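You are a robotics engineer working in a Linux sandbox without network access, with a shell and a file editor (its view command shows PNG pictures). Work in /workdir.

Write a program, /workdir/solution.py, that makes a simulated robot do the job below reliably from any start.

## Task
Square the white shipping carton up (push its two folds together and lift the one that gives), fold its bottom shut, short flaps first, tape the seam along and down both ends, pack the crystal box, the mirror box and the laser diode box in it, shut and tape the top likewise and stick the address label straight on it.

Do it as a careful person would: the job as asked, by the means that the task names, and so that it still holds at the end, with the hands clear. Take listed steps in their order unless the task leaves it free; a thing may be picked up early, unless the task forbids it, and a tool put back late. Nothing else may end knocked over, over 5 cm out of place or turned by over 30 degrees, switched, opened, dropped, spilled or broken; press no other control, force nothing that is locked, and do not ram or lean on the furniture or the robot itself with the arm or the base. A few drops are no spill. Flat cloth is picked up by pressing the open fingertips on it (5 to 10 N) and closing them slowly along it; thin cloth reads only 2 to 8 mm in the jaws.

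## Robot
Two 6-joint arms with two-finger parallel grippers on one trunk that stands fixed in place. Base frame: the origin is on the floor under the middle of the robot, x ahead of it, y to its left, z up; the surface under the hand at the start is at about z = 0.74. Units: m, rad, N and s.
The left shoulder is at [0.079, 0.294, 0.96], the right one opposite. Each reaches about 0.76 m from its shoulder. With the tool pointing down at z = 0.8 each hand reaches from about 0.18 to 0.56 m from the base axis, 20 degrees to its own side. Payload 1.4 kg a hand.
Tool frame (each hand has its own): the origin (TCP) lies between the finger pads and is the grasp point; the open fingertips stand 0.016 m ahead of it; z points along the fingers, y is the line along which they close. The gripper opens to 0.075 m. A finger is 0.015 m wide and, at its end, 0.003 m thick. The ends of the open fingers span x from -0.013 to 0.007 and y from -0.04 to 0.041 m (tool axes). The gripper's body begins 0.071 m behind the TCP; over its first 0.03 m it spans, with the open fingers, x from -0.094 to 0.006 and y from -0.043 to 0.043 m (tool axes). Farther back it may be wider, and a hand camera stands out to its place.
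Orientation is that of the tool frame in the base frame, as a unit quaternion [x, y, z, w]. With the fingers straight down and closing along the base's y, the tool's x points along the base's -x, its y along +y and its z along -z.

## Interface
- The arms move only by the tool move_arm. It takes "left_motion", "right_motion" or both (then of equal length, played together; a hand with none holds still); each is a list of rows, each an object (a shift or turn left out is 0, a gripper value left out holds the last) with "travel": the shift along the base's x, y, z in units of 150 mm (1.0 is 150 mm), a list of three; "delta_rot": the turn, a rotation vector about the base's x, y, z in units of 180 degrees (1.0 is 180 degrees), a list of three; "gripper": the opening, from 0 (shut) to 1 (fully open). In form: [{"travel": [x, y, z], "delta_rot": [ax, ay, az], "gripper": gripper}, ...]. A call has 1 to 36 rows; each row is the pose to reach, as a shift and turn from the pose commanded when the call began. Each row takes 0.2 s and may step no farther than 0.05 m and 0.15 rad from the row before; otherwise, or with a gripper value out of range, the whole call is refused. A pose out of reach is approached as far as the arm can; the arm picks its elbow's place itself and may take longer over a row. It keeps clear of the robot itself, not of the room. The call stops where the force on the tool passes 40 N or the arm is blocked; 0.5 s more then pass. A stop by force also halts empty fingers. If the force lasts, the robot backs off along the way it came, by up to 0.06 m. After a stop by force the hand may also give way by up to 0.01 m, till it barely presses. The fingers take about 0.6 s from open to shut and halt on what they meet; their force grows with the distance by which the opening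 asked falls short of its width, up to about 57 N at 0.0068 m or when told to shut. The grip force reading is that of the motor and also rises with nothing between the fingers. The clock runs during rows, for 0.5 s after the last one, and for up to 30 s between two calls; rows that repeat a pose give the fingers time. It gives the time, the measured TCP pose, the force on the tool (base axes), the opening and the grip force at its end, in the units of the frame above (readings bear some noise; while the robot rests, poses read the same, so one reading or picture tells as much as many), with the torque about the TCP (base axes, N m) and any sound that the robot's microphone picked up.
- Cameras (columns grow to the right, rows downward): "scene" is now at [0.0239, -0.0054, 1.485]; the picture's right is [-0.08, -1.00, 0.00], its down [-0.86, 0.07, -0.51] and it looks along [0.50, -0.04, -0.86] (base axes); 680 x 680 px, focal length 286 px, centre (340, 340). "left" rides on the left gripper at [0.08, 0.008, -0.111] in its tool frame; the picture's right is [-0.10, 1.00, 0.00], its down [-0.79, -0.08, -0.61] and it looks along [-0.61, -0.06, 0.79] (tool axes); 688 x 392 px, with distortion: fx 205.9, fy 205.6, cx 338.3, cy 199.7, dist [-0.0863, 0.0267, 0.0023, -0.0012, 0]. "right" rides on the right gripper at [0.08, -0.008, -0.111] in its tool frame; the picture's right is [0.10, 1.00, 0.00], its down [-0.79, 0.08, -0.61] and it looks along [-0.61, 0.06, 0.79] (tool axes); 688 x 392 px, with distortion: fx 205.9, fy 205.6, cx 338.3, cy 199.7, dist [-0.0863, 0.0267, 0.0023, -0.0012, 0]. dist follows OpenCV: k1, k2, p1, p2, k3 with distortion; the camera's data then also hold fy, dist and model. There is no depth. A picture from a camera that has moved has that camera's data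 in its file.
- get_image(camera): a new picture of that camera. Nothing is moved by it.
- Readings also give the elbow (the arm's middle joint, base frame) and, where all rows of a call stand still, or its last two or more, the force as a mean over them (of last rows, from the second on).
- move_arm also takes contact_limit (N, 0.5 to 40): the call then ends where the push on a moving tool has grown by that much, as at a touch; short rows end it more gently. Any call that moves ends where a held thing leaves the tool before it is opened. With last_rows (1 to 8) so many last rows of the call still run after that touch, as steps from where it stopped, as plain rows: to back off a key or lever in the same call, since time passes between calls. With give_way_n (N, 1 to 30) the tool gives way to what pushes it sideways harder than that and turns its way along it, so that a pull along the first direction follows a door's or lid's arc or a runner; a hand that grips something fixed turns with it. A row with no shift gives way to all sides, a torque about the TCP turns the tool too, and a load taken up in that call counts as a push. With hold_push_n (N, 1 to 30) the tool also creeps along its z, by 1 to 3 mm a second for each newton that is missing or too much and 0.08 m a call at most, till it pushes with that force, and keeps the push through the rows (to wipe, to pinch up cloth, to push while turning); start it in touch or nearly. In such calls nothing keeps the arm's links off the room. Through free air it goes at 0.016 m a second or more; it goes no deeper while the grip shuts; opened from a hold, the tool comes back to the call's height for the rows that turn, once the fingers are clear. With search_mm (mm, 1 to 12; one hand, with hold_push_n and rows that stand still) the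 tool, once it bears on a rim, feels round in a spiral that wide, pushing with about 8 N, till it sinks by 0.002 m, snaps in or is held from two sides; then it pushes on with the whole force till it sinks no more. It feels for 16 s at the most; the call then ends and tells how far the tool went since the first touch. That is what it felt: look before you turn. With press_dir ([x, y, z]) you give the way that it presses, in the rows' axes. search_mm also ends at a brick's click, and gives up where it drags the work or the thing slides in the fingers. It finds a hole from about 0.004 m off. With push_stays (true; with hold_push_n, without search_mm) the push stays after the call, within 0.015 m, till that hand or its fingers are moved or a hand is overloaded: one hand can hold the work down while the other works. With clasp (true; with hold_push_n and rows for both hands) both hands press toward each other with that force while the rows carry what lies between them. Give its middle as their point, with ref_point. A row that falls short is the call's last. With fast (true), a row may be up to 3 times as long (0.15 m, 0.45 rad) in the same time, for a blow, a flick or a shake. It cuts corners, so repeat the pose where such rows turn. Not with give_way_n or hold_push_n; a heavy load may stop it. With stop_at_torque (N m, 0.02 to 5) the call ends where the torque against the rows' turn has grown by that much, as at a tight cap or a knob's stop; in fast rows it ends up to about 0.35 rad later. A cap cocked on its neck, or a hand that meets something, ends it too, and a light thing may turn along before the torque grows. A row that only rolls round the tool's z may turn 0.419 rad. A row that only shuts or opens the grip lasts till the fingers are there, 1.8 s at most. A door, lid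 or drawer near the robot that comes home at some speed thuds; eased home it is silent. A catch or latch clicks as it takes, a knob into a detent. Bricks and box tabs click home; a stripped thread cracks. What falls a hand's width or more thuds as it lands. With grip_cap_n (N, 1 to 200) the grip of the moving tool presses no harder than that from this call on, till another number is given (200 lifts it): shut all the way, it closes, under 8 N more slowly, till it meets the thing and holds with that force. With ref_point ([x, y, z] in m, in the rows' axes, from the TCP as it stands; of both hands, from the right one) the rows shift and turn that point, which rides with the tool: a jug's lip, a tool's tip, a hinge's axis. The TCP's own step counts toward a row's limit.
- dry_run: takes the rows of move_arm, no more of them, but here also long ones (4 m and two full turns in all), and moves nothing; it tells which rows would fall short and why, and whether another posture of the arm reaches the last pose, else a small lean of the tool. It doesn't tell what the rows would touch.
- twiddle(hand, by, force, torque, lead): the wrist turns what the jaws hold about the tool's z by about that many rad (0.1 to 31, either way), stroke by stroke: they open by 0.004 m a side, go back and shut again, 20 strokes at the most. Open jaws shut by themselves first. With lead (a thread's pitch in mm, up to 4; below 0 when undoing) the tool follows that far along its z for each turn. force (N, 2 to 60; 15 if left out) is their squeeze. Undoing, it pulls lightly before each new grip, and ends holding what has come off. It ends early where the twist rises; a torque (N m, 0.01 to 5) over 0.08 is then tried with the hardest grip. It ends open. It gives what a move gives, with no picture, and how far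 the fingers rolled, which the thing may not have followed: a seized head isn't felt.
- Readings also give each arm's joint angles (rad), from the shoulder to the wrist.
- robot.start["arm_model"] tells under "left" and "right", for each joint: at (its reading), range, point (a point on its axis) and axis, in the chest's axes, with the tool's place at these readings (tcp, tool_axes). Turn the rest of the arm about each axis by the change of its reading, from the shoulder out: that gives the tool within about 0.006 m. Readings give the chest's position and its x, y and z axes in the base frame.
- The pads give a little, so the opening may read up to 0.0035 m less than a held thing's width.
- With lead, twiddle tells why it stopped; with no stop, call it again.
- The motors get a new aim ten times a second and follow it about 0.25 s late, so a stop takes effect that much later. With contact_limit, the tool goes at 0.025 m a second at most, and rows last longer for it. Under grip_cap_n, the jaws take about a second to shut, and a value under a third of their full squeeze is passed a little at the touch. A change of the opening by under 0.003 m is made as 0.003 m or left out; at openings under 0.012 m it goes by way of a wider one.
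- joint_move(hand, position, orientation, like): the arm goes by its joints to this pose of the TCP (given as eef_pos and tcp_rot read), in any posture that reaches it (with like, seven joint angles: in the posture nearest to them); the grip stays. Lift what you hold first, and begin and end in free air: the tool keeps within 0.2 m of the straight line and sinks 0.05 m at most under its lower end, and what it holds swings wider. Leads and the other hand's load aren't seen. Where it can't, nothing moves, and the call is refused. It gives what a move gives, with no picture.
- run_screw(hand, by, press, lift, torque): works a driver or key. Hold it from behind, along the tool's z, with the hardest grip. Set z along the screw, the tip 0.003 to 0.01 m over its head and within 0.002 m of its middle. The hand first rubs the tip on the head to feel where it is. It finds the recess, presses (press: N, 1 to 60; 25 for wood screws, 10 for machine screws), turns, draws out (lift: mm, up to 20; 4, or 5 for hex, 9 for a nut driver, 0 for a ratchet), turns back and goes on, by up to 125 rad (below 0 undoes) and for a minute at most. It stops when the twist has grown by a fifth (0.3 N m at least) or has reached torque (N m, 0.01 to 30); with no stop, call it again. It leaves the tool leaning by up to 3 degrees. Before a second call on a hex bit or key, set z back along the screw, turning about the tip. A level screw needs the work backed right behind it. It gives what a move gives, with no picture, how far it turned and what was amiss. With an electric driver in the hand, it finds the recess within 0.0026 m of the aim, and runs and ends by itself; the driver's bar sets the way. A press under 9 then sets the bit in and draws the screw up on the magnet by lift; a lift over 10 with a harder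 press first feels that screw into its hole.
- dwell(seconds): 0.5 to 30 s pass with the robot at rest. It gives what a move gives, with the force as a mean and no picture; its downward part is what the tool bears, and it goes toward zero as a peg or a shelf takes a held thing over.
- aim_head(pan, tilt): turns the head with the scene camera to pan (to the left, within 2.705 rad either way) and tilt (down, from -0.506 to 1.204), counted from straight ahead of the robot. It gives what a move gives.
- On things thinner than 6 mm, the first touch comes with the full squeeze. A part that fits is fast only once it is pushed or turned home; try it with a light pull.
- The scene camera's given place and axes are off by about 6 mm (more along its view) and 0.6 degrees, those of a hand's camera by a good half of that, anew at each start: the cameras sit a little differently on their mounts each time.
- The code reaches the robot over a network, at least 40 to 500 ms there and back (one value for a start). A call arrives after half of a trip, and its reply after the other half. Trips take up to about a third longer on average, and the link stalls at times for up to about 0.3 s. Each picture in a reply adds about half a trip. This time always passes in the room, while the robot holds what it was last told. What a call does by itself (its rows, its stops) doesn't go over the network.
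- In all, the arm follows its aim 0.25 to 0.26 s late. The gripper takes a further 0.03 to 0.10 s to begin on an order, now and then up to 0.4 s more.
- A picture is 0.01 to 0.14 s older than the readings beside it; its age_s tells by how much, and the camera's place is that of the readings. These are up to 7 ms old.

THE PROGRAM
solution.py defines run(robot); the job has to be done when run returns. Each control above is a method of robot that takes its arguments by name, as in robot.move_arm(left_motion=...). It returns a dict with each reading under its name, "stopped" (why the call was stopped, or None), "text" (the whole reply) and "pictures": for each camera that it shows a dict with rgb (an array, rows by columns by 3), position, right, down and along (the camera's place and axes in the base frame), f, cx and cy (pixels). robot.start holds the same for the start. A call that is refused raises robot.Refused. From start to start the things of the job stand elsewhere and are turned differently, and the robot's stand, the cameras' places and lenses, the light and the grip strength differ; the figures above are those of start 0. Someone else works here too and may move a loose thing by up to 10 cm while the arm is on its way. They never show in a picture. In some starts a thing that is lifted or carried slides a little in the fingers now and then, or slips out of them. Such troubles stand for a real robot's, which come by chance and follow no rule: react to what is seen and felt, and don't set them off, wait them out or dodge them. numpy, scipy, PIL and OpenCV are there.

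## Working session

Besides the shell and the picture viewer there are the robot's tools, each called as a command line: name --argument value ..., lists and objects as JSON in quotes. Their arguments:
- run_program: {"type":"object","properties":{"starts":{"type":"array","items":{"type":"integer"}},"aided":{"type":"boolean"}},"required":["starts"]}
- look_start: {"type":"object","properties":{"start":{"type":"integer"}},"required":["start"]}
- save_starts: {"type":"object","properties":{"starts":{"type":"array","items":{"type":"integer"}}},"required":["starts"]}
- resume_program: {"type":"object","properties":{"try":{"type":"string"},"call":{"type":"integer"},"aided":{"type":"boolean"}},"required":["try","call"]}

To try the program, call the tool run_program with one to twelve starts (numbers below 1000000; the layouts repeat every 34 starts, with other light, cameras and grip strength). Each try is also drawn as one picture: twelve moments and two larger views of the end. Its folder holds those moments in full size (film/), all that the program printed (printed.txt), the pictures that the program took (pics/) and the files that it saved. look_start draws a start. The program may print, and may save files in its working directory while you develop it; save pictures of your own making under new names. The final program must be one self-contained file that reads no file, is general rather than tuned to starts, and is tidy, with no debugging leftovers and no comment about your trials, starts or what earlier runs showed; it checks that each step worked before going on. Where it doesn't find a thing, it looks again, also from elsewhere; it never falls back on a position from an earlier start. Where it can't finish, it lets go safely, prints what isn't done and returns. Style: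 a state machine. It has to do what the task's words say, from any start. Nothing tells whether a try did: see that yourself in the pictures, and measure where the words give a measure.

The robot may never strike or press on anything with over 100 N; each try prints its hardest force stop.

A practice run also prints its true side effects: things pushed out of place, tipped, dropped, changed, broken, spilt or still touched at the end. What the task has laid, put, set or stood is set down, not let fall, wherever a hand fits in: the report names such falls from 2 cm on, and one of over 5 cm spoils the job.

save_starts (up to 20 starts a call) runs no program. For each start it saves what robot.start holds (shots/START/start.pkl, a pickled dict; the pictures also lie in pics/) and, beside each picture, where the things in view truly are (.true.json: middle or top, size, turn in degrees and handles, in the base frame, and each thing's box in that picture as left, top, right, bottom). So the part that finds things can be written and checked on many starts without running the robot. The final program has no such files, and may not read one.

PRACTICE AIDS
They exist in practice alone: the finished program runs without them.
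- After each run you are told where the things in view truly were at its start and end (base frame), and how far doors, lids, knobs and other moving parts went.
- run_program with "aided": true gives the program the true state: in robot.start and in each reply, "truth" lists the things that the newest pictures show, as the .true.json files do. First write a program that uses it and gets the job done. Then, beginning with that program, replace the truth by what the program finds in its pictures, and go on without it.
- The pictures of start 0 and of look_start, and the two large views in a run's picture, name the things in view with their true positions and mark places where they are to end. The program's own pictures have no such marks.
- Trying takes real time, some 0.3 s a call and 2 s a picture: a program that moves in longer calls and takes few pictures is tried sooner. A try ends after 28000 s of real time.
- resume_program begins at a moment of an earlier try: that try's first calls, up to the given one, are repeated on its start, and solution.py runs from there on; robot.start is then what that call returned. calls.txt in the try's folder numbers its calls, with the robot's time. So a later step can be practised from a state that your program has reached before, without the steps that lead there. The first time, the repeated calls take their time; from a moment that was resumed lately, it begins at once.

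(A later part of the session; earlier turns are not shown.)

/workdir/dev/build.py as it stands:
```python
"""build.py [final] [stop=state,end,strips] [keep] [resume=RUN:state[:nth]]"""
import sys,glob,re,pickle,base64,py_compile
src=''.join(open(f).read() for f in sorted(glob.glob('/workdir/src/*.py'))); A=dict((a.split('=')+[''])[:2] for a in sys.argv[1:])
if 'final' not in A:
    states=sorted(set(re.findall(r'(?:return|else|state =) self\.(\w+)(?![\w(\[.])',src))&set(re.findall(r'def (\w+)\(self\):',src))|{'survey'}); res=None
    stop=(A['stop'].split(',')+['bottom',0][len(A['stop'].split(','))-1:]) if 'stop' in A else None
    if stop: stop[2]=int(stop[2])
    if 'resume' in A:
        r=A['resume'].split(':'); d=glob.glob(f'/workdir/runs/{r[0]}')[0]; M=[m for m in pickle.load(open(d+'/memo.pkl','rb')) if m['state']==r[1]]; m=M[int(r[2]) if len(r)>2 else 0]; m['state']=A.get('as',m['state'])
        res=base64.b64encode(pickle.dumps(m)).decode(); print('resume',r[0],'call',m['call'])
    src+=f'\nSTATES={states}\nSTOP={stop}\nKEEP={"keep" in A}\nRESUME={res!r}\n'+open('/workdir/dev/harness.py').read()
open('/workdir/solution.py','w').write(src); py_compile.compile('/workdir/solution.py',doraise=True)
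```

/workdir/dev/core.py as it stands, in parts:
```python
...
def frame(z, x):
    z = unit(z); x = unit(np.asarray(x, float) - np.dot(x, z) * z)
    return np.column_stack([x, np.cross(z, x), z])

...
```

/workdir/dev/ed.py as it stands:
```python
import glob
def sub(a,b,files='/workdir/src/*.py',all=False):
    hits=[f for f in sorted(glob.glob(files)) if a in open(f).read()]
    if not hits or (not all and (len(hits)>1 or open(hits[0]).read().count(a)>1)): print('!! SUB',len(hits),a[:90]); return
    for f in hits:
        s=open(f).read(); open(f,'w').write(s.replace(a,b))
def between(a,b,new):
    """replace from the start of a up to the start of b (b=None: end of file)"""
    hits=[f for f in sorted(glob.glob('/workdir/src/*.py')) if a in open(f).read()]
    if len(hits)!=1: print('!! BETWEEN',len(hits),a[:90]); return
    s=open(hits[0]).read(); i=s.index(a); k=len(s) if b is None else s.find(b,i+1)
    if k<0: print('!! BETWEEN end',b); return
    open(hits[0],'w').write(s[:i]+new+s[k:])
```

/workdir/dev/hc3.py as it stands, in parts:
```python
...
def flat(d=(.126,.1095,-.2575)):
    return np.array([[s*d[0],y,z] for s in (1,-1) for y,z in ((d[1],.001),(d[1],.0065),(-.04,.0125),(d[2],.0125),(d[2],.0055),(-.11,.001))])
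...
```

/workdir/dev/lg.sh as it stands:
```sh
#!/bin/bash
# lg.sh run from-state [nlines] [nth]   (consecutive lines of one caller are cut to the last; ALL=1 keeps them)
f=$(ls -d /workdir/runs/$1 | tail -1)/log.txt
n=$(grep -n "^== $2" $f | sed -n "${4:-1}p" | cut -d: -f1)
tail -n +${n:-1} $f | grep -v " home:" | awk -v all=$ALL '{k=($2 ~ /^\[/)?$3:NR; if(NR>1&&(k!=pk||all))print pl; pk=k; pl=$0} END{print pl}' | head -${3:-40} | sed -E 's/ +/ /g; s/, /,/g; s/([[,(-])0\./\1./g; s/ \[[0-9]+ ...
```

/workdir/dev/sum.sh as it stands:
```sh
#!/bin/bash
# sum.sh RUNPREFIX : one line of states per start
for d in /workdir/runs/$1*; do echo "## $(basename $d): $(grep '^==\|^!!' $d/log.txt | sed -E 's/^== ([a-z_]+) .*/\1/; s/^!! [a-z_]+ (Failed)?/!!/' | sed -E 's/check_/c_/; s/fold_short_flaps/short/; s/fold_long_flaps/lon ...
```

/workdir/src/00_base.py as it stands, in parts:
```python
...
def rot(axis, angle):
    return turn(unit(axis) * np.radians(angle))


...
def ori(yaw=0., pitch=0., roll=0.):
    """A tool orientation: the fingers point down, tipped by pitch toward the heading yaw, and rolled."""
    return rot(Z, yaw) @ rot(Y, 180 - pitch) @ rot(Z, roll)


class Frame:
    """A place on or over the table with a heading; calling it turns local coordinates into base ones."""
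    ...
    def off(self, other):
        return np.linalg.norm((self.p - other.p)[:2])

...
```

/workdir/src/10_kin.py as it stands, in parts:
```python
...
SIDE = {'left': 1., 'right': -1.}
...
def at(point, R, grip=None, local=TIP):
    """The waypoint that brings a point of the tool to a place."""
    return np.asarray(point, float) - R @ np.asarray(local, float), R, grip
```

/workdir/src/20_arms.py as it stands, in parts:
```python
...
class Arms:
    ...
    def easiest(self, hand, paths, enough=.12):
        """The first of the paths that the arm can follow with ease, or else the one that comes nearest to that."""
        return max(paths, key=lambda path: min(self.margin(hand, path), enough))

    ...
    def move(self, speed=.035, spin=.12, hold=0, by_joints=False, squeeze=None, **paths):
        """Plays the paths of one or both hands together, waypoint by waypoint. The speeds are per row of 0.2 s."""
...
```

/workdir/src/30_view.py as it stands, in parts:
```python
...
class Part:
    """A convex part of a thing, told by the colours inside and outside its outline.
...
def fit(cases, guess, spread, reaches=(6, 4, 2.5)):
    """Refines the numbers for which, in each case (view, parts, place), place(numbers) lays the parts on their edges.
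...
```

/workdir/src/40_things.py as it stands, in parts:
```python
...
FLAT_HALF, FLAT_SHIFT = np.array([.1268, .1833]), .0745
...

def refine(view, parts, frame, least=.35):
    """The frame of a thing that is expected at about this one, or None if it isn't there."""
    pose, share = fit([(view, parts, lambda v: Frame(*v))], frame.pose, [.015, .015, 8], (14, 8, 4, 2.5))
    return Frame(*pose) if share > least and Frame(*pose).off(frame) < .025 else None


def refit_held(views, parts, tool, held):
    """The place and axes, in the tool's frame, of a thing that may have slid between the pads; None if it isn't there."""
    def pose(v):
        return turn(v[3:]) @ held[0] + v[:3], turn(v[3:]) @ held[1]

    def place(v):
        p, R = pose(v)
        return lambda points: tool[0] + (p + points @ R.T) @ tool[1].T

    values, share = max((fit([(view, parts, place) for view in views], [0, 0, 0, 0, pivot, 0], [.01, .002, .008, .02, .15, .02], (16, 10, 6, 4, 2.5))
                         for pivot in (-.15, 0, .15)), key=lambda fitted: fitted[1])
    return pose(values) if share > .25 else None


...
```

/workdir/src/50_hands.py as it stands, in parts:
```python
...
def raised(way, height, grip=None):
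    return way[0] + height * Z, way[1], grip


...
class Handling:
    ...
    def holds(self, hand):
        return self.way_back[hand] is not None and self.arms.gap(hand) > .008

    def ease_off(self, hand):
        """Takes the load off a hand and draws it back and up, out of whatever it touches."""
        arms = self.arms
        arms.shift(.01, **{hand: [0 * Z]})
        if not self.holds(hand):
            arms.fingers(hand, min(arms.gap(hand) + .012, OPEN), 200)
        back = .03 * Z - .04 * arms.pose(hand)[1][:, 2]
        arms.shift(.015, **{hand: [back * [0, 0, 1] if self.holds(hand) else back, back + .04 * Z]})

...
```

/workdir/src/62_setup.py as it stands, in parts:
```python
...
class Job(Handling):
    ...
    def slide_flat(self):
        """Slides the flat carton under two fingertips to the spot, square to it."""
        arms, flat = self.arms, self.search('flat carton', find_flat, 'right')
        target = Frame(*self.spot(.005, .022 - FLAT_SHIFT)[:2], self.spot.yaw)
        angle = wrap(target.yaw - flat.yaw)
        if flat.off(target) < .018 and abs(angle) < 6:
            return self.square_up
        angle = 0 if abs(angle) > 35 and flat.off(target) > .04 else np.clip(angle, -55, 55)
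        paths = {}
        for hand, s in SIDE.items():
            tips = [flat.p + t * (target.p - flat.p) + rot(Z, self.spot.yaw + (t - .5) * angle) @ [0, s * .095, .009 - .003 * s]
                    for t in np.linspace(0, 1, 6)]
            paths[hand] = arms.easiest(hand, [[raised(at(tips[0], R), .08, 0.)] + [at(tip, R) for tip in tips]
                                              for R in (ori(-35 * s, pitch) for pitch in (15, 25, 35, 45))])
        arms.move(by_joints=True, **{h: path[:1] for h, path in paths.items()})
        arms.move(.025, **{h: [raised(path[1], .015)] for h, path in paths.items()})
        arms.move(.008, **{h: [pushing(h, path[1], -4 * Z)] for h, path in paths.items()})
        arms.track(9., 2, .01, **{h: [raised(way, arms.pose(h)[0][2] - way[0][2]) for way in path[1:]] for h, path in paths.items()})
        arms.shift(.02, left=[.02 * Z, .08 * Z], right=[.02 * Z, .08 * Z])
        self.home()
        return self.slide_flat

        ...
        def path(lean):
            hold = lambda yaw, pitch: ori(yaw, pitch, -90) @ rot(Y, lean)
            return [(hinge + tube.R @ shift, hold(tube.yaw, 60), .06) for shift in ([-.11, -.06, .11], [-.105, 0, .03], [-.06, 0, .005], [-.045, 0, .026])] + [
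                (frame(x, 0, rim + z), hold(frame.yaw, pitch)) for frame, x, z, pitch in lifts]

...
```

View /tmp/v.png

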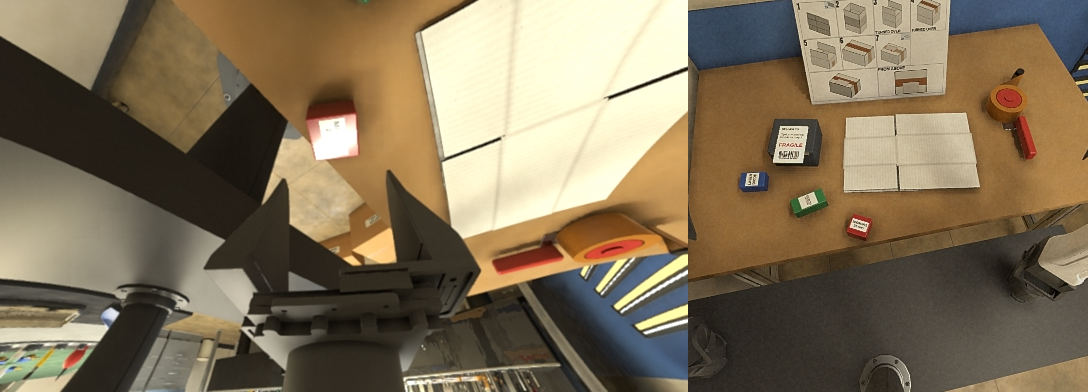

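```bash
cd /workdir; dev/lg.sh 091_start1 make_room 24; for s in 1 11; do dev/lg.sh 091_start$s slide_flat 60 | grep "==\|?\|:10[67][0-9]" | sed '/square_up/,$d'; done; grep -n "def slide_flat" runs/091_start1/solution.py
```

```text
== make_room bottom call 32 t 50 | C[.477,-.109,.742] y-76 w2
 ? find_box laser diode box (.306,.018,174.0) T(.477,-.109,14.0)
 35 :816 l e[-1,1,0] F[0,0,0] g75 | C[.477,-.109,.742] y-76 w2
 36 :817 l e[-1,0,2] F[0,0,-1] g75 | C[.477,-.109,.742] y-76 w2
 ? refine (.306,.016,172.4) T(.477,-.109,14.0)
 38 :822 l e[0,-1,3] F[0,0,-1] g75 | C[.477,-.109,.742] y-76 w2
 39 :823 l e[0,0,1] F[0,0,-1] g45 | C[.477,-.109,.742] y-76 w2
 40 :1007 l e[0,0,0] F[0,0,0] g24 stopped in row 3 (left hand): the held thing left the tool; the commanded pose is now the measured one | C[.477,-.109,.742] y-76 w2
!! make_room Failed('the arm was stopped (stopped in row 3 (left hand): the held thing left the tool; the commanded pose is now the measured one)')
 41 :844 r e[0,0,0] F[0,0,0] g75 m12 | C[.477,-.109,.742] y-76 w2
 42 :846 r e[0,0,0] F[0,0,0] g75 m12 | C[.477,-.109,.742] y-76 w2
 43 :848 r e[-3,3,-4] a16 F[0,0,1] g75 m-15 | C[.477,-.109,.742] y-76 w2
 45 :844 l e[0,0,0] F[0,0,0] g0 | C[.477,-.109,.742] y-76 w2
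 46 :846 l e[0,0,0] F[0,0,0] g12 | C[.477,-.109,.742] y-76 w2
 47 :848 l e[1,1,-5] F[0,0,2] g12 | C[.477,-.109,.742] y-76 w2
 48 :852 l e[0,-1,2] F[0,0,-1] g12 | C[.477,-.109,.742] y-76 w2
 49 :853 l e[2,-1,16] F[0,-1,-8] g12 H[9,6,30] gf0 | C[.477,-.109,.742] y-76 w2
 50 :835 l e[4,-6,16] F[0,-1,-8] g34 | C[.477,-.109,.742] y-76 w2
 51 :836 l e[-1,1,-4] F[0,0,2] g34 | C[.477,-.109,.742] y-76 w2
== make_room bottom call 52 t 85 | C[.477,-.109,.742] y-76 w2
 ? find_box laser diode box (.303,.026,180.2) T(.477,-.109,14.0)
 55 :816 l e[0,1,-1] F[0,0,0] g74 | C[.477,-.109,.742] y-76 w2
 56 :817 l e[0,0,1] F[0,0,0] g74 | C[.477,-.109,.742] y-76 w2
 ? refine (.303,.025,179.5) T(.477,-.109,14.0)
== slide_flat bottom call 81 t 136 | C[.477,-.109,.742] y-76 w2
 ? find_flat (.494,-.180,14.7) T(.477,-.109,14.0)
 83 :1061 l e[-1,3,3] F[0,-1,-1] g0 m16 r e[-1,-2,2] F[0,0,-1] g0 | C[.477,-.109,.742] y-76 w2
 84 :1062 l e[1,0,6] F[1,-1,-2] g0 r e[1,-1,4] F[0,0,-1] g0 | C[.477,-.109,.742] y-76 w2
 85 :1063 l e[-6,6,2] F[1,-1,-6] g0 r e[-8,-1,-1] F[1,0,-4] g0 | C[.477,-.109,.742] y-76 w2
 93 :1064 l e[1,-1,2] F[-1,0,-5] g0 r e[-3,-1,0] F[-1,0,-4] g0 | C[.433,-.095,.742] y-82 w2
 94 :1065 l e[0,3,-5] F[0,0,1] g0 r e[-2,1,-4] F[0,0,2] g0 | C[.433,-.095,.742] y-82 w2
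== slide_flat bottom call 95 t 160 | C[.433,-.095,.742] y-82 w2
 ? find_flat (.443,-.169,8.6) T(.433,-.095,8.0)
 97 :1061 l e[0,2,2] F[0,0,-1] g0 m13 r e[-1,-2,1] F[0,0,-1] g0 | C[.433,-.095,.742] y-82 w2
 98 :1062 l e[2,-1,4] F[0,0,-1] g0 r e[0,-1,3] F[0,0,-2] g0 | C[.433,-.095,.742] y-82 w2
 99 :1063 l e[-3,4,2] F[0,0,-5] g0 r e[-7,-1,-1] F[0,0,-4] g0 | C[.433,-.095,.742] y-82 w2
 107 :1064 l e[0,0,1] F[-1,0,-4] g0 r e[-1,2,0] F[-1,0,-3] g0 | C[.427,-.092,.742] y-84 w2
 108 :1065 l e[0,2,-5] F[0,0,1] g0 r e[-2,-1,-3] F[0,0,2] g0 | C[.427,-.091,.742] y-84 w2
== slide_flat bottom call 109 t 181 | C[.427,-.091,.742] y-84 w2
 ? find_flat (.434,-.165,6.3) T(.427,-.091,6.0)
 111 :1061 l e[0,0,2] F[0,0,-1] g0 m19 r e[0,-1,2] F[0,0,-1] g0 | C[.427,-.091,.742] y-84 w2
 112 :1062 l e[1,-1,5] F[0,0,-1] g0 r e[1,-2,1] F[0,0,-1] g0 | C[.427,-.091,.742] y-84 w2
 113 :1063 l e[-4,3,2] F[0,0,-5] g0 r e[-8,-2,-1] F[1,0,-4] g0 | C[.427,-.091,.742] y-84 w2
 121 :1064 l e[2,-3,1] F[-1,1,-4] g0 r e[-2,3,0] F[-1,0,-4] g0 | C[.425,-.09,.742] y-86 w2
 122 :1065 l e[-1,3,-6] F[0,0,1] g0 r e[-1,0,-3] F[0,0,2] g0 | C[.424,-.089,.742] y-86 w2
== slide_flat bottom call 123 t 203 | C[.424,-.089,.742] y-86 w2
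 ? find_flat (.429,-.163,4.7) T(.424,-.089,4.0)
== slide_flat bottom call 61 t 92 | C[.451,-.097,.742] y-61 w2
 ? find_flat (.487,-.162,29.1) T(.451,-.097,29.0)
 63 :1061 l e[3,1,-1] F[0,0,1] g0 r e[-1,0,1] F[0,0,0] g0 | C[.451,-.097,.742] y-61 w2
 64 :1062 l e[2,-1,4] F[0,0,-1] g0 r e[2,1,4] F[0,0,-1] g0 | C[.451,-.097,.742] y-61 w2
 65 :1063 l e[-5,4,3] F[1,-1,-6] g0 r e[-5,-1,1] F[1,0,-5] g0 | C[.451,-.097,.742] y-61 w2
 73 :1064 l e[0,0,0] F[0,0,-4] g0 r e[-2,0,0] F[-1,0,-3] g0 | C[.425,-.095,.742] y-75 w2
 74 :1065 l e[0,2,-4] F[0,0,1] g0 r e[0,-1,-2] F[0,0,2] g0 | C[.424,-.095,.742] y-76 w2
== slide_flat bottom call 75 t 113 | C[.424,-.095,.742] y-76 w2
 ? find_flat (.442,-.166,14.9) T(.424,-.095,14.0)
 77 :1061 l e[0,1,3] F[0,0,-1] g0 r e[1,1,1] F[0,0,0] g0 | C[.424,-.095,.742] y-76 w2
 78 :1062 l e[-1,0,4] F[0,0,-1] g0 r e[2,0,4] F[0,0,-2] g0 | C[.424,-.095,.742] y-76 w2
 79 :1063 l e[-5,4,2] F[0,0,-5] g0 r e[-7,0,1] F[1,0,-5] g0 | C[.424,-.095,.742] y-76 w2
 87 :1064 l e[1,-2,1] F[1,0,-5] g0 r e[-1,0,0] F[-1,1,-3] g0 | C[.423,-.095,.742] y-79 w2
 88 :1065 l e[-3,1,-6] F[0,0,1] g0 r e[0,-2,-2] F[0,0,1] g0 | C[.423,-.095,.742] y-80 w2
== slide_flat bottom call 89 t 133 | C[.423,-.095,.742] y-80 w2
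 ? find_flat (.436,-.168,10.8) T(.423,-.095,10.0)
 91 :1061 l e[-2,5,-5] F[0,0,1] g0 r e[1,2,4] F[0,0,-2] g0 | C[.423,-.095,.742] y-80 w2
 92 :1062 l e[-1,0,2] F[0,0,-1] g0 r e[-1,0,3] F[0,0,-2] g0 | C[.423,-.095,.742] y-80 w2
 93 :1063 l e[-4,4,2] F[0,0,-5] g0 r e[-7,-1,1] F[1,0,-5] g0 | C[.423,-.095,.742] y-80 w2
 101 :1064 l e[1,-2,0] F[1,1,-5] g0 r e[-3,1,0] F[-1,0,-4] g0 | C[.422,-.094,.742] y-82 w2
 102 :1065 l e[-1,0,-6] F[0,0,2] g0 r e[0,0,-3] F[0,0,2] g0 | C[.421,-.094,.742] y-83 w2
== slide_flat bottom call 103 t 152 | C[.421,-.094,.742] y-83 w2
 ? find_flat (.431,-.167,7.9) T(.421,-.094,7.0)
 105 :1061 l e[1,0,5] F[0,0,-1] g0 r e[0,-1,2] F[0,0,-1] g0 | C[.421,-.094,.742] y-83 w2
 106 :1062 l e[1,0,4] F[0,0,-1] g0 r e[2,-1,2] F[0,0,-1] g0 | C[.421,-.094,.742] y-83 w2
 107 :1063 l e[-4,5,2] F[0,-1,-5] g0 r e[-5,-1,1] F[1,0,-5] g0 | C[.421,-.094,.742] y-83 w2
 115 :1064 l e[0,-2,0] F[1,0,-5] g0 r e[0,2,0] F[-1,0,-4] g0 | C[.421,-.093,.742] y-84 w2
 116 :1065 l e[-2,2,-4] F[0,0,1] g0 r e[-1,1,-4] F[0,0,2] g0 | C[.421,-.093,.742] y-85 w2
== slide_flat bottom call 117 t 172 | C[.421,-.093,.742] y-85 w2
 ? find_flat (.429,-.167,6.0) T(.421,-.093,5.0)
1047:    def slide_flat(self):
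```

```bash
cd /workdir; cat > /tmp/e.py <<'E'
import sys; sys.path.insert(0,'dev')
from ed import *
between('        paths = {}\n        for hand, s in SIDE.items():\n            tips', '        arms.move(by_joints=True, **{h: path[:1]', '''        paths, across = {}, rot(Z, self.spot.yaw + 22 - angle / 2) @ Y
        across *= min(.15, (FLAT_HALF / (abs(across @ flat.R)[:2] + 1e-6)).min() - .025)
        for hand, s in SIDE.items():
            tips = [flat.p + t * (target.p - flat.p) + rot(Z, t * angle) @ across * s + (.009 - .003 * s) * Z for t in np.linspace(0, 1, 6)]
            paths[hand] = arms.easiest(hand, [[raised(at(tips[0], R), .08, 0.)] + [at(tip, R) for tip in tips]
                                              for R in (ori(-35 * s, pitch) for pitch in (10, 17, 25, 35, 45))])
''')
sub('''[raised(way, arms.pose(h)[0][2] - way[0][2]) for way in path[1:]]''','''[(p + arms.pose(h)[0] - path[1][0], R) for p, R, _ in path[1:]]''')
between('def refine(', 'def refit_held', '''def refine(view, parts, frame):
    """The frame of a thing that is expected at about this one, or None if it isn't there. Glare may wash its colour out."""
    for shown in (parts, [Part(part.corners, 'not wood', 'wood') for part in parts]):
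        pose, share = fit([(view, shown, lambda v: Frame(*v))], frame.pose, [.015, .015, 8], (14, 8, 4, 2.5))
        if share > .35 and Frame(*pose).off(frame) < .025:
            return Frame(*pose)
    return None


''')
sub('''        if not self.holds(hand):
            arms.fingers''','''        if not self.holds(hand):
            self.way_back[hand] = None
            arms.fingers''')
E
python3 /tmp/e.py; python3 dev/build.py keep
```

```text
(no output)
```

run_program --starts '[0,4,7,9,11,18]' --aided true

```text
start 0: the program ran to its end; ended at 1238 s after 671 calls; force stops 0; side effects: none; picture: runs/093_start0/film.png
truly, at the start (base frame, m): white shipping carton middle [0.437, -0.125, 0.742], turned -103.0 degrees; crystal box middle [0.468, 0.185, 0.757], turned 37.0 degrees; white shipping carton inside top [0.394, -0.115, 0.818], turned -103.0 degrees; mirror box middle [0.447, 0.085, 0.757], turned 26.0 degrees; laser diode box middle [0.326, 0.143, 0.755], turned 22.0 degrees; address label middle [0.585, 0.142, 0.815], turned -89.0 degrees; white shipping carton front bottom flap middle [0.35, -0.105, 0.742], turned to 0.0 degrees (shut 90.0, open 0.0); white shipping carton left bottom flap middle [0.362, -0.072, 0.748], turned to 0.0 degrees (shut 90.0, open 0.0); white shipping carton back bottom flap middle [0.316, -0.251, 0.751], turned to 0.0 degrees (shut 90.0, open 0.0); white shipping carton left wall middle [0.445, -0.091, 0.748], turned to 2.0 degrees (shut 90.0, open 0.0); white shipping carton back wall middle [0.403, -0.271, 0.751], turned to 178.0 degrees (shut 90.0, open 0.0); white shipping carton left top flap middle [0.528, -0.11, 0.748], turned to 0.0 degrees (shut 90.0, open 0.0); white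 shipping carton front top flap middle [0.523, -0.145, 0.742], turned to 0.0 degrees (shut 90.0, open 0.0); white shipping carton back top flap middle [0.489, -0.291, 0.751], turned to 0.0 degrees (shut 90.0, open 0.0); label feeder middle [0.611, 0.142, 0.777], turned -89.0 degrees
truly, at the end (base frame, m): white shipping carton middle [0.49, -0.347, 0.792], turned -98.0 degrees; address label middle [0.441, -0.34, 0.845], turned 173.0 degrees; white shipping carton right top flap middle [0.404, -0.41, 0.839], turned to 89.9 degrees (shut 90.0, open 0.0); white shipping carton back top flap middle [0.376, -0.332, 0.843], turned to 90.2 degrees (shut 90.0, open 0.0); white shipping carton right wall middle [0.399, -0.448, 0.792], turned to 90.0 degrees (shut 90.0, open 0.0); white shipping carton back wall middle [0.338, -0.327, 0.792], turned to 90.0 degrees (shut 90.0, open 0.0); white shipping carton front top flap middle [0.452, -0.342, 0.843], turned to 90.1 degrees (shut 90.0, open 0.0); red tape gun middle [0.428, -0.527, 0.769], turned 6.0 degrees; white shipping carton left top flap middle [0.424, -0.264, 0.839], turned to 89.9 degrees (shut 90.0, open 0.0); white shipping carton left wall middle [0.429, -0.226, 0.792], turned to 90.0 degrees (shut 90.0, open 0.0)
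truly, parts that move: white shipping carton front bottom flap turns from 90 (shut) to 0 (open) degrees: 0 at the start, -8.9 to 90.3 on the way, 90 at the end; white shipping carton left bottom flap turns from 90 (shut) to 0 (open) degrees: 0 at the start, -0.5 to 95.3 on the way, 89.7 at the end; white shipping carton back bottom flap turns from 90 (shut) to 0 (open) degrees: 0 at the start, -21.5 to 90.3 on the way, 90 at the end; white shipping carton left wall turns from 90 (shut) to 0 (open) degrees: 2 at the start, 2 to 135 on the way, 90 at the end; white shipping carton back wall turns from 90 (shut) to 0 (open) degrees: 178 at the start, 45 to 178 on the way, 90 at the end; white shipping carton left top flap turns from 90 (shut) to 0 (open) degrees: 0 at the start, 0 to 99.8 on the way, 89.9 at the end; white shipping carton front top flap turns from 90 (shut) to 0 (open) degrees: 0 at the start, -1.5 to 90.3 on the way, 90.1 at the end; white shipping carton back top flap turns from 90 (shut) to 0 (open) degrees: 0 at the start, -19.4 to 90.3 on the way, 90.2 at the end
return_gun: the arm was stopped (stopped in row 4 (right hand): the held thing left the tool; the commanded pose is now the measured one)
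The job is at its end.

start 4: the program ran to its end; ended at 364 s after 190 calls; force stops 1, the hardest at 40 N; side effects: none; picture: runs/093_start4/film.png
truly, at the start (base frame, m): crystal box middle [0.371, 0.115, 0.757], turned -167.0 degrees; white shipping carton inside top [0.453, -0.094, 0.818], turned -100.0 degrees; mirror box middle [0.28, -0.001, 0.757], turned -119.0 degrees; laser diode box middle [0.464, 0.254, 0.755], turned -8.0 degrees; address label middle [0.523, 0.136, 0.815], turned -103.0 degrees; white shipping carton left bottom flap middle [0.42, -0.053, 0.748], turned to 0.0 degrees (shut 90.0, open 0.0); label feeder middle [0.548, 0.131, 0.777], turned -103.0 degrees; white shipping carton front bottom flap middle [0.41, -0.087, 0.742], turned to 0.0 degrees (shut 90.0, open 0.0); white shipping carton back bottom flap middle [0.384, -0.235, 0.751], turned to 0.0 degrees (shut 90.0, open 0.0); white shipping carton left wall middle [0.503, -0.067, 0.748], turned to 2.0 degrees (shut 90.0, open 0.0); white shipping carton back wall middle [0.472, -0.25, 0.751], turned to 178.0 degrees (shut 90.0, open 0.0); white shipping carton left top flap middle [0.587, -0.082, 0.748], turned to 0.0 degrees (shut 90.0, open 0.0); white shipping carton front top flap middle [0.585, -0.117, 0.742], turned to 0.0 degrees (shut 90.0, open 0.0); white shipping carton back top flap middle [0.56, -0.265, 0.751], turned to 0.0 degrees (shut 90.0, open 0.0)
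truly, at the end (base frame, m): white shipping carton middle [0.414, -0.059, 0.742], turned -91.0 degrees; crystal box middle [0.427, 0.116, 0.757], turned -173.0 degrees; white shipping carton inside top [0.37, -0.058, 0.818], turned -91.0 degrees; mirror box middle [0.371, 0.316, 0.757], turned 3.0 degrees; laser diode box middle [0.464, 0.254, 0.755], turned -8.0 degrees; address label middle [0.515, 0.128, 0.815], turned -97.0 degrees; red tape gun middle [0.426, -0.553, 0.769], turned -111.0 degrees; white shipping carton right bottom flap middle [0.327, -0.243, 0.744], turned to -0.0 degrees (shut 90.0, open 0.0); white shipping carton back bottom flap middle [0.323, -0.208, 0.751], turned to 0.0 degrees (shut 90.0, open 0.0); white shipping carton right wall middle [0.412, -0.244, 0.744], turned to 2.0 degrees (shut 90.0, open 0.0); white shipping carton back wall middle [0.412, -0.209, 0.751], turned to 178.0 degrees (shut 90.0, open 0.0); label feeder middle [0.541, 0.125, 0.777], turned -97.0 degrees; white shipping carton left bottom flap middle [0.33, -0.023, 0.748], turned to 0.4 degrees (shut 90.0, open 0.0)
truly, parts that move: white shipping carton left bottom flap turns from 90 (shut) to 0 (open) degrees: 0 at the start, 0 to 0.4 on the way, 0.4 at the end; white shipping carton front bottom flap turns from 90 (shut) to 0 (open) degrees: 0 at the start, 0 to 0 on the way, 0 at the end; white shipping carton back bottom flap turns from 90 (shut) to 0 (open) degrees: 0 at the start, 0 to 0 on the way, 0 at the end; white shipping carton left wall turns from 90 (shut) to 0 (open) degrees: 2 at the start, 2 to 2 on the way, 2 at the end; white shipping carton back wall turns from 90 (shut) to 0 (open) degrees: 178 at the start, 178 to 178 on the way, 178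 at the end; white shipping carton left top flap turns from 90 (shut) to 0 (open) degrees: 0 at the start, 0 to 0 on the way, 0 at the end; white shipping carton front top flap turns from 90 (shut) to 0 (open) degrees: 0 at the start, 0 to 0 on the way, 0 at the end; white shipping carton back top flap turns from 90 (shut) to 0 (open) degrees: 0 at the start, 0 to 0.5 on the way, 0.4 at the end
square_up: the arm was stopped (stopped in row 3 (left hand): the force on the tool passed its limit at 40 N (the readings are from after the stop); the commanded pose is now the measured one)
Not done: slide_flat (bottom) and all that follows it.

start 7: the program ran to its end; ended at 391 s after 179 calls; force stops 0; side effects: none; picture: runs/093_start7/film.png
truly, at the start (base frame, m): white shipping carton middle [0.382, -0.095, 0.742], turned -75.0 degrees; crystal box middle [0.4, 0.222, 0.757], turned 116.0 degrees; white shipping carton inside top [0.339, -0.107, 0.818], turned -75.0 degrees; mirror box middle [0.419, 0.331, 0.757], turned -42.0 degrees; laser diode box middle [0.505, 0.275, 0.755], turned -29.0 degrees; address label middle [0.606, 0.107, 0.815], turned -88.0 degrees; white shipping carton left bottom flap middle [0.291, -0.083, 0.748], turned to 0.0 degrees (shut 90.0, open 0.0); white shipping carton front bottom flap middle [0.296, -0.118, 0.742], turned to 0.0 degrees (shut 90.0, open 0.0); white shipping carton left wall middle [0.373, -0.061, 0.748], turned to 2.0 degrees (shut 90.0, open 0.0); white shipping carton back bottom flap middle [0.335, -0.263, 0.751], turned to 0.0 degrees (shut 90.0, open 0.0); white shipping carton left top flap middle [0.455, -0.039, 0.748], turned to 0.0 degrees (shut 90.0, open 0.0);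 white shipping carton back wall middle [0.421, -0.24, 0.751], turned to 178.0 degrees (shut 90.0, open 0.0); white shipping carton front top flap middle [0.468, -0.072, 0.742], turned to 0.0 degrees (shut 90.0, open 0.0); white shipping carton back top flap middle [0.507, -0.217, 0.751], turned to 0.0 degrees (shut 90.0, open 0.0); label feeder middle [0.632, 0.108, 0.777], turned -88.0 degrees; red tape gun middle [0.485, -0.469, 0.769], turned 33.0 degrees
truly, at the end (base frame, m): white shipping carton middle [0.418, -0.08, 0.742], turned -90.0 degrees; crystal box middle [0.4, 0.222, 0.757], turned 116.0 degrees; white shipping carton inside top [0.373, -0.08, 0.818], turned -90.0 degrees; mirror box middle [0.419, 0.331, 0.757], turned -42.0 degrees; laser diode box middle [0.505, 0.275, 0.755], turned -29.0 degrees; address label middle [0.606, 0.107, 0.815], turned -88.0 degrees; red tape gun middle [0.383, -0.548, 0.769], turned -110.0 degrees; white shipping carton right bottom flap middle [0.331, -0.264, 0.744], turned to -0.1 degrees (shut 90.0, open 0.0); white shipping carton back bottom flap middle [0.328, -0.229, 0.751], turned to 0.4 degrees (shut 90.0, open 0.0); white shipping carton right wall middle [0.416, -0.265, 0.744], turned to 2.0 degrees (shut 90.0, open 0.0); white shipping carton back wall middle [0.416, -0.23, 0.751], turned to 178.0 degrees (shut 90.0, open 0.0); white shipping carton left bottom flap middle [0.333, -0.044, 0.748], turned to 0.4 degrees (shut 90.0, open 0.0)
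truly, parts that move: white shipping carton left bottom flap turns from 90 (shut) to 0 (open) degrees: 0 at the start, -0.1 to 0.4 on the way, 0.4 at the end; white shipping carton front bottom flap turns from 90 (shut) to 0 (open) degrees: 0 at the start, 0 to 0.4 on the way, -0 at the end; white shipping carton left wall turns from 90 (shut) to 0 (open) degrees: 2 at the start, 2 to 2 on the way, 2 at the end; white shipping carton back bottom flap turns from 90 (shut) to 0 (open) degrees: 0 at the start, 0 to 0.4 on the way, 0.4 at the end; white shipping carton left top flap turns from 90 (shut) to 0 (open) degrees: 0 at the start, 0 to 0.1 on the way, 0.1 at the end; white shipping carton back wall turns from 90 (shut) to 0 (open) degrees: 178 at the start, 178 to 178 on the way, 178 at the end; white shipping carton front top flap turns from 90 (shut) to 0 (open) degrees: 0 at the start, 0 to 0.1 on the way, 0 at the end; white shipping carton back top flap turns from 90 (shut) to 0 (open) degrees: 0 at the start, 0 to 0.4 on the way, 0.4 at the end
Not done: slide_flat (bottom) and all that follows it.

start 9: the program ran to its end; ended at 312 s after 191 calls; force stops 0; side effects: none; picture: runs/093_start9/film.png
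truly, at the start (base frame, m): white shipping carton middle [0.322, 0.006, 0.742], turned -84.0 degrees; crystal box middle [0.35, 0.255, 0.757], turned -124.0 degrees; white shipping carton inside top [0.277, 0.002, 0.818], turned -84.0 degrees; mirror box middle [0.541, 0.343, 0.757], turned -179.0 degrees; laser diode box middle [0.259, 0.192, 0.755], turned 9.0 degrees; address label middle [0.448, 0.225, 0.815], turned -89.0 degrees; white shipping carton left bottom flap middle [0.234, 0.033, 0.748], turned to 0.0 degrees (shut 90.0, open 0.0); white shipping carton left wall middle [0.318, 0.041, 0.748], turned to 2.0 degrees (shut 90.0, open 0.0); white shipping carton front bottom flap middle [0.233, -0.002, 0.742], turned to 0.0 degrees (shut 90.0, open 0.0); white shipping carton left top flap middle [0.403, 0.049, 0.748], turned to 0.0 degrees (shut 90.0, open 0.0); white shipping carton front top flap middle [0.41, 0.015, 0.742], turned to 0.0 degrees (shut 90.0, open 0.0); white shipping carton back wall middle [0.336, -0.143, 0.751], turned to 178.0 degrees (shut 90.0, open 0.0); white shipping carton back bottom flap middle [0.248, -0.152, 0.751], turned to 0.0 degrees (shut 90.0, open 0.0); white shipping carton back top flap middle [0.425, -0.134, 0.751], turned to 0.0 degrees (shut 90.0, open 0.0); label feeder middle [0.474, 0.225, 0.777], turned -89.0 degrees; leaflet middle [0.702, -0.011, 0.873], turned -98.0 degrees
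truly, at the end (base frame, m): white shipping carton middle [0.326, -0.087, 0.866], turned -89.0 degrees; crystal box middle [0.35, 0.255, 0.757], turned -124.0 degrees; white shipping carton inside top [0.403, -0.086, 0.911], turned -89.0 degrees; mirror box middle [0.541, 0.343, 0.757], turned -179.0 degrees; laser diode box middle [0.259, 0.192, 0.755], turned 9.0 degrees; address label middle [0.448, 0.225, 0.815], turned -89.0 degrees; red tape gun middle [0.364, -0.558, 0.769], turned -111.0 degrees; label feeder middle [0.474, 0.225, 0.777], turned -89.0 degrees; white shipping carton left wall middle [0.401, 0.024, 0.866], turned to 88.3 degrees (shut 90.0, open 0.0); white shipping carton left bottom flap middle [0.401, -0.005, 0.939], turned to 48.2 degrees (shut 90.0, open 0.0); white shipping carton right wall middle [0.404, -0.2, 0.866], turned to 88.3 degrees (shut 90.0, open 0.0); white shipping carton right bottom flap middle [0.405, -0.172, 0.939], turned to 46.7 degrees (shut 90.0, open 0.0); white shipping carton left top flap middle [0.401, 0.024, 0.782], turned to -0.0 degrees (shut 90.0, open 0.0); white shipping carton front bottom flap middle [0.326, -0.087, 0.955], turned to -0.6 degrees (shut 90.0, open 0.0); white shipping carton right top flap middle [0.404, -0.2, 0.782], turned to -0.0 degrees (shut 90.0, open 0.0)
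truly, parts that move: white shipping carton left bottom flap turns from 90 (shut) to 0 (open) degrees: 0 at the start, -0.1 to 94.6 on the way, 48.2 at the end; white shipping carton left wall turns from 90 (shut) to 0 (open) degrees: 2 at the start, 2 to 135 on the way, 88.3 at the end; white shipping carton front bottom flap turns from 90 (shut) to 0 (open) degrees: 0 at the start, -10.5 to 1.2 on the way, -0.6 at the end; white shipping carton left top flap turns from 90 (shut) to 0 (open) degrees: 0 at the start, 0 to 0 on the way, -0 at the end; white shipping carton front top flap turns from 90 (shut) to 0 (open) degrees: 0 at the start, 0 to 3.9 on the way, 1.1 at the end; white shipping carton back wall turns from 90 (shut) to 0 (open) degrees: 178 at the start, 45 to 178 on the way, 91.7 at the end; white shipping carton back bottom flap turns from 90 (shut) to 0 (open) degrees: 0 at the start, -22.2 to 12 on the way, 1.1 at the end; white shipping carton back top flap turns from 90 (shut) to 0 (open) degrees: 0 at the start, -1 to 0 on the way, -0.1 at the end
fold_long_flaps: the carton is not to be seen
fold_long_flaps: the carton is not to be seen
fold_long_flaps: the carton is not to be seen
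fold_long_flaps: the carton is not to be seen
Not done: fold_long_flaps (bottom) and all that follows it.

start 11: the program ran to its end; ended at 1419 s after 752 calls; force stops 0; side effects: none; picture: runs/093_start11/film.png
truly, at the start (base frame, m): white shipping carton middle [0.451, -0.097, 0.742], turned -61.0 degrees; crystal box middle [0.369, 0.245, 0.757], turned -42.0 degrees; white shipping carton inside top [0.412, -0.119, 0.818], turned -61.0 degrees; mirror box middle [0.528, 0.126, 0.757], turned 144.0 degrees; laser diode box middle [0.399, 0.083, 0.755], turned -15.0 degrees; address label middle [0.652, 0.147, 0.815], turned -120.0 degrees; white shipping carton left bottom flap middle [0.359, -0.107, 0.748], turned to 0.0 degrees (shut 90.0, open 0.0); white shipping carton front bottom flap middle [0.373, -0.14, 0.742], turned to 0.0 degrees (shut 90.0, open 0.0); white shipping carton left wall middle [0.434, -0.067, 0.748], turned to 2.0 degrees (shut 90.0, open 0.0); white shipping carton back bottom flap middle [0.445, -0.272, 0.751], turned to 0.0 degrees (shut 90.0, open 0.0); white shipping carton left top flap middle [0.508, -0.026, 0.748], turned to 0.0 degrees (shut 90.0, open 0.0); white shipping carton front top flap middle [0.529, -0.055, 0.742], turned to 0.0 degrees (shut 90.0, open 0.0); white shipping carton back wall middle [0.523, -0.229, 0.751], turned to 178.0 degrees (shut 90.0, open 0.0); white shipping carton back top flap middle [0.601, -0.186, 0.751], turned to 0.0 degrees (shut 90.0, open 0.0); label feeder middle [0.675, 0.134, 0.777], turned -120.0 degrees; red tape gun middle [0.496, -0.46, 0.769], turned 24.0 degrees
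truly, at the end (base frame, m): white shipping carton middle [0.484, -0.348, 0.792], turned -101.0 degrees; address label middle [0.434, -0.337, 0.845], turned 169.0 degrees; white shipping carton right top flap middle [0.394, -0.406, 0.839], turned to 89.9 degrees (shut 90.0, open 0.0); white shipping carton back top flap middle [0.371, -0.327, 0.843], turned to 90.2 degrees (shut 90.0, open 0.0); white shipping carton right wall middle [0.386, -0.443, 0.792], turned to 89.4 degrees (shut 90.0, open 0.0); white shipping carton back wall middle [0.333, -0.319, 0.792], turned to 90.6 degrees (shut 90.0, open 0.0); white shipping carton front top flap middle [0.447, -0.341, 0.843], turned to 90.1 degrees (shut 90.0, open 0.0); white shipping carton left top flap middle [0.423, -0.262, 0.839], turned to 89.9 degrees (shut 90.0, open 0.0); red tape gun middle [0.494, -0.469, 0.769], turned 25.0 degrees; white shipping carton left wall middle [0.43, -0.224, 0.792], turned to 89.4 degrees (shut 90.0, open 0.0)
truly, parts that move: white shipping carton left bottom flap turns from 90 (shut) to 0 (open) degrees: 0 at the start, -0.3 to 96.3 on the way, 89.7 at the end; white shipping carton front bottom flap turns from 90 (shut) to 0 (open) degrees: 0 at the start, -1.2 to 90.3 on the way, 90 at the end; white shipping carton left wall turns from 90 (shut) to 0 (open) degrees: 2 at the start, 2 to 135 on the way, 89.4 at the end; white shipping carton back bottom flap turns from 90 (shut) to 0 (open) degrees: 0 at the start, -21.3 to 90.3 on the way, 90 at the end; white shipping carton left top flap turns from 90 (shut) to 0 (open) degrees: 0 at the start, 0 to 101 on the way, 89.9 at the end; white shipping carton front top flap turns from 90 (shut) to 0 (open) degrees: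 0 at the start, -1 to 90.3 on the way, 90.1 at the end; white shipping carton back wall turns from 90 (shut) to 0 (open) degrees: 178 at the start, 45 to 178 on the way, 90.6 at the end; white shipping carton back top flap turns from 90 (shut) to 0 (open) degrees: 0 at the start, -20.9 to 90.3 on the way, 90.2 at the end
make_room: the laser diode box is not in the fingers
fold_short_flaps: the carton does not come to its stand
fold_short_flaps: the carton does not come to its stand
stick_label: the address label is not to be seen
The job is at its end.

start 18: the program ran to its end; ended at 277 s after 175 calls; force stops 4, the hardest at 40 N; side effects: none; picture: runs/093_start18/film.png
truly, at the start (base frame, m): white shipping carton middle [0.447, -0.11, 0.742], turned 16.0 degrees; crystal box middle [0.497, 0.323, 0.757], turned 172.0 degrees; white shipping carton inside top [0.459, -0.153, 0.818], turned 16.0 degrees; mirror box middle [0.412, 0.103, 0.757], turned 162.0 degrees; laser diode box middle [0.353, 0.196, 0.755], turned -171.0 degrees; address label middle [0.499, 0.163, 0.815], turned -91.0 degrees; white shipping carton left top flap middle [0.39, -0.039, 0.748], turned to 0.0 degrees (shut 90.0, open 0.0); white shipping carton left wall middle [0.413, -0.12, 0.748], turned to 2.0 degrees (shut 90.0, open 0.0); white shipping carton front top flap middle [0.423, -0.025, 0.742], turned to 0.0 degrees (shut 90.0, open 0.0); label feeder middle [0.525, 0.163, 0.777], turned -91.0 degrees; white shipping carton left bottom flap middle [0.437, -0.202, 0.748], turned to 0.0 degrees (shut 90.0, open 0.0); white shipping carton front bottom flap middle [0.472, -0.196, 0.742], turned to 0.0 degrees (shut 90.0, open 0.0); white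 shipping carton back top flap middle [0.567, 0.016, 0.751], turned to 0.0 degrees (shut 90.0, open 0.0); white shipping carton back wall middle [0.591, -0.069, 0.751], turned to 178.0 degrees (shut 90.0, open 0.0); white shipping carton back bottom flap middle [0.616, -0.154, 0.751], turned to 0.0 degrees (shut 90.0, open 0.0)
truly, at the end (base frame, m): white shipping carton middle [0.411, -0.061, 0.742], turned -90.0 degrees; crystal box middle [0.497, 0.323, 0.757], turned 172.0 degrees; white shipping carton inside top [0.366, -0.061, 0.818], turned -90.0 degrees; mirror box middle [0.391, 0.317, 0.757], turned -178.0 degrees; laser diode box middle [0.353, 0.196, 0.755], turned -171.0 degrees; address label middle [0.499, 0.163, 0.815], turned -91.0 degrees; red tape gun middle [0.41, -0.552, 0.769], turned -110.0 degrees; white shipping carton right bottom flap middle [0.325, -0.245, 0.744], turned to -0.0 degrees (shut 90.0, open 0.0); white shipping carton back bottom flap middle [0.321, -0.21, 0.751], turned to 0.4 degrees (shut 90.0, open 0.0); label feeder middle [0.525, 0.162, 0.777], turned -91.0 degrees; white shipping carton right wall middle [0.41, -0.246, 0.744], turned to 2.0 degrees (shut 90.0, open 0.0); white shipping carton back wall middle [0.41, -0.211, 0.751], turned to 178.0 degrees (shut 90.0, open 0.0); white shipping carton left bottom flap middle [0.326, -0.025, 0.748], turned to 0.4 degrees (shut 90.0, open 0.0); white shipping carton right top flap middle [0.494, -0.246, 0.744], turned to -0.0 degrees (shut 90.0, open 0.0); white shipping carton left wall middle [0.411, -0.026, 0.748], turned to 2.0 degrees (shut 90.0, open 0.0)
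truly, parts that move: white shipping carton left top flap turns from 90 (shut) to 0 (open) degrees: 0 at the start, 0 to 0.4 on the way, 0.3 at the end; white shipping carton left wall turns from 90 (shut) to 0 (open) degrees: 2 at the start, 2 to 2 on the way, 2 at the end; white shipping carton front top flap turns from 90 (shut) to 0 (open) degrees: 0 at the start, 0 to 0 on the way, 0 at the end; white shipping carton left bottom flap turns from 90 (shut) to 0 (open) degrees: 0 at the start, 0 to 0.4 on the way, 0.4 at the end; white shipping carton front bottom flap turns from 90 (shut) to 0 (open) degrees: 0 at the start, 0 to 0.1 on the way, 0 at the end; white shipping carton back top flap turns from 90 (shut) to 0 (open) degrees: 0 at the start, 0 to 0.7 on the way, 0.5 at the end; white shipping carton back wall turns from 90 (shut) to 0 (open) degrees: 178 at the start, 178 to 178 on the way, 178 at the end; white shipping carton back bottom flap turns from 90 (shut) to 0 (open) degrees: 0 at the start, 0 to 0.5 on the way, 0.4 at the end
square_up: the arm was stopped (stopped in row 7 (left hand): the force on the tool passed its limit at 40 N (the readings are from after the stop); the commanded pose is now the measured one)
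square_up: the arm was stopped (stopped in row 6 (left hand): the force on the tool passed its limit at 40 N (the readings are from after the stop); the commanded pose is now the measured one)
square_up: the arm was stopped (stopped in row 5 (left hand): the force on the tool passed its limit at 40 N (the readings are from after the stop); the commanded pose is now the measured one)
square_up: the arm was stopped (stopped in row 3 (left hand): the force on the tool passed its limit at 40 N (the readings are from after the stop); the commanded pose is now the measured one)
Not done: slide_flat (bottom) and all that follows it.
```

```bash
cd /workdir; dev/sum.sh 093
```

```text
## 093_start0:  survey make_roomx2 turn_gun slide_flatx2 square_up c_square stand_up c_standing short true_up short long TAPED TIPPED PACKED short long TAPED return_gun !!('the arm was stopped (stopped in row 4 (right hand): the held thing FINISHED
taped 1.00 1.00; taped 1.00 1.00; taped 1.00 1.00; taped 1.00 1.00; askew 0.88 0.00; 
## 093_start11:  survey make_room !!('the laser diode box is not in the fingers') make_roomx2 turn_gun slide_flatx3 square_up c_square stand_up c_standing short true_up short long TAPED TIPPED PACKED short !!('the carton does not come to its stand') short !!('the carton does not come to its stand') short long TAPED FINISHED stick_label !!('the address label is not to be seen') c_label
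taped 1.00 1.00; taped 1.00 1.00; taped 1.00 1.00; taped 1.00 1.00; askew 0.62 0.00; 
## 093_start18:  survey make_roomx2 turn_gun slide_flatx4 square_up !!('the arm was stopped (stopped in row 7 (left hand): the force on th c_square slide_flat square_up !!('the arm was stopped (stopped in row 6 (left hand): the force on th c_square slide_flat square_up !!('the arm was stopped (stopped in row 5 (left hand): the force on th c_square slide_flatx2 square_up !!('the arm was stopped (stopped in row 3 (left hand): the force on th c_square

## 093_start4:  survey make_roomx2 turn_gun slide_flatx2 square_up !!('the arm was stopped (stopped in row 3 (left hand): the force on th c_square slide_flatx2 square_up c_square slide_flatx2 square_up c_square slide_flatx2 square_up c_square

## 093_start7:  START c_square slide_flat square_up c_square slide_flatx2 square_up c_square slide_flatx2 square_up c_square slide_flat

## 093_start9:  START c_square stand_up c_standing short true_up short long !!('the carton is not to be seen') long !!('the carton is not to be seen') long !!('the carton is not to be seen') long !!('the carton is not to be seen')
```

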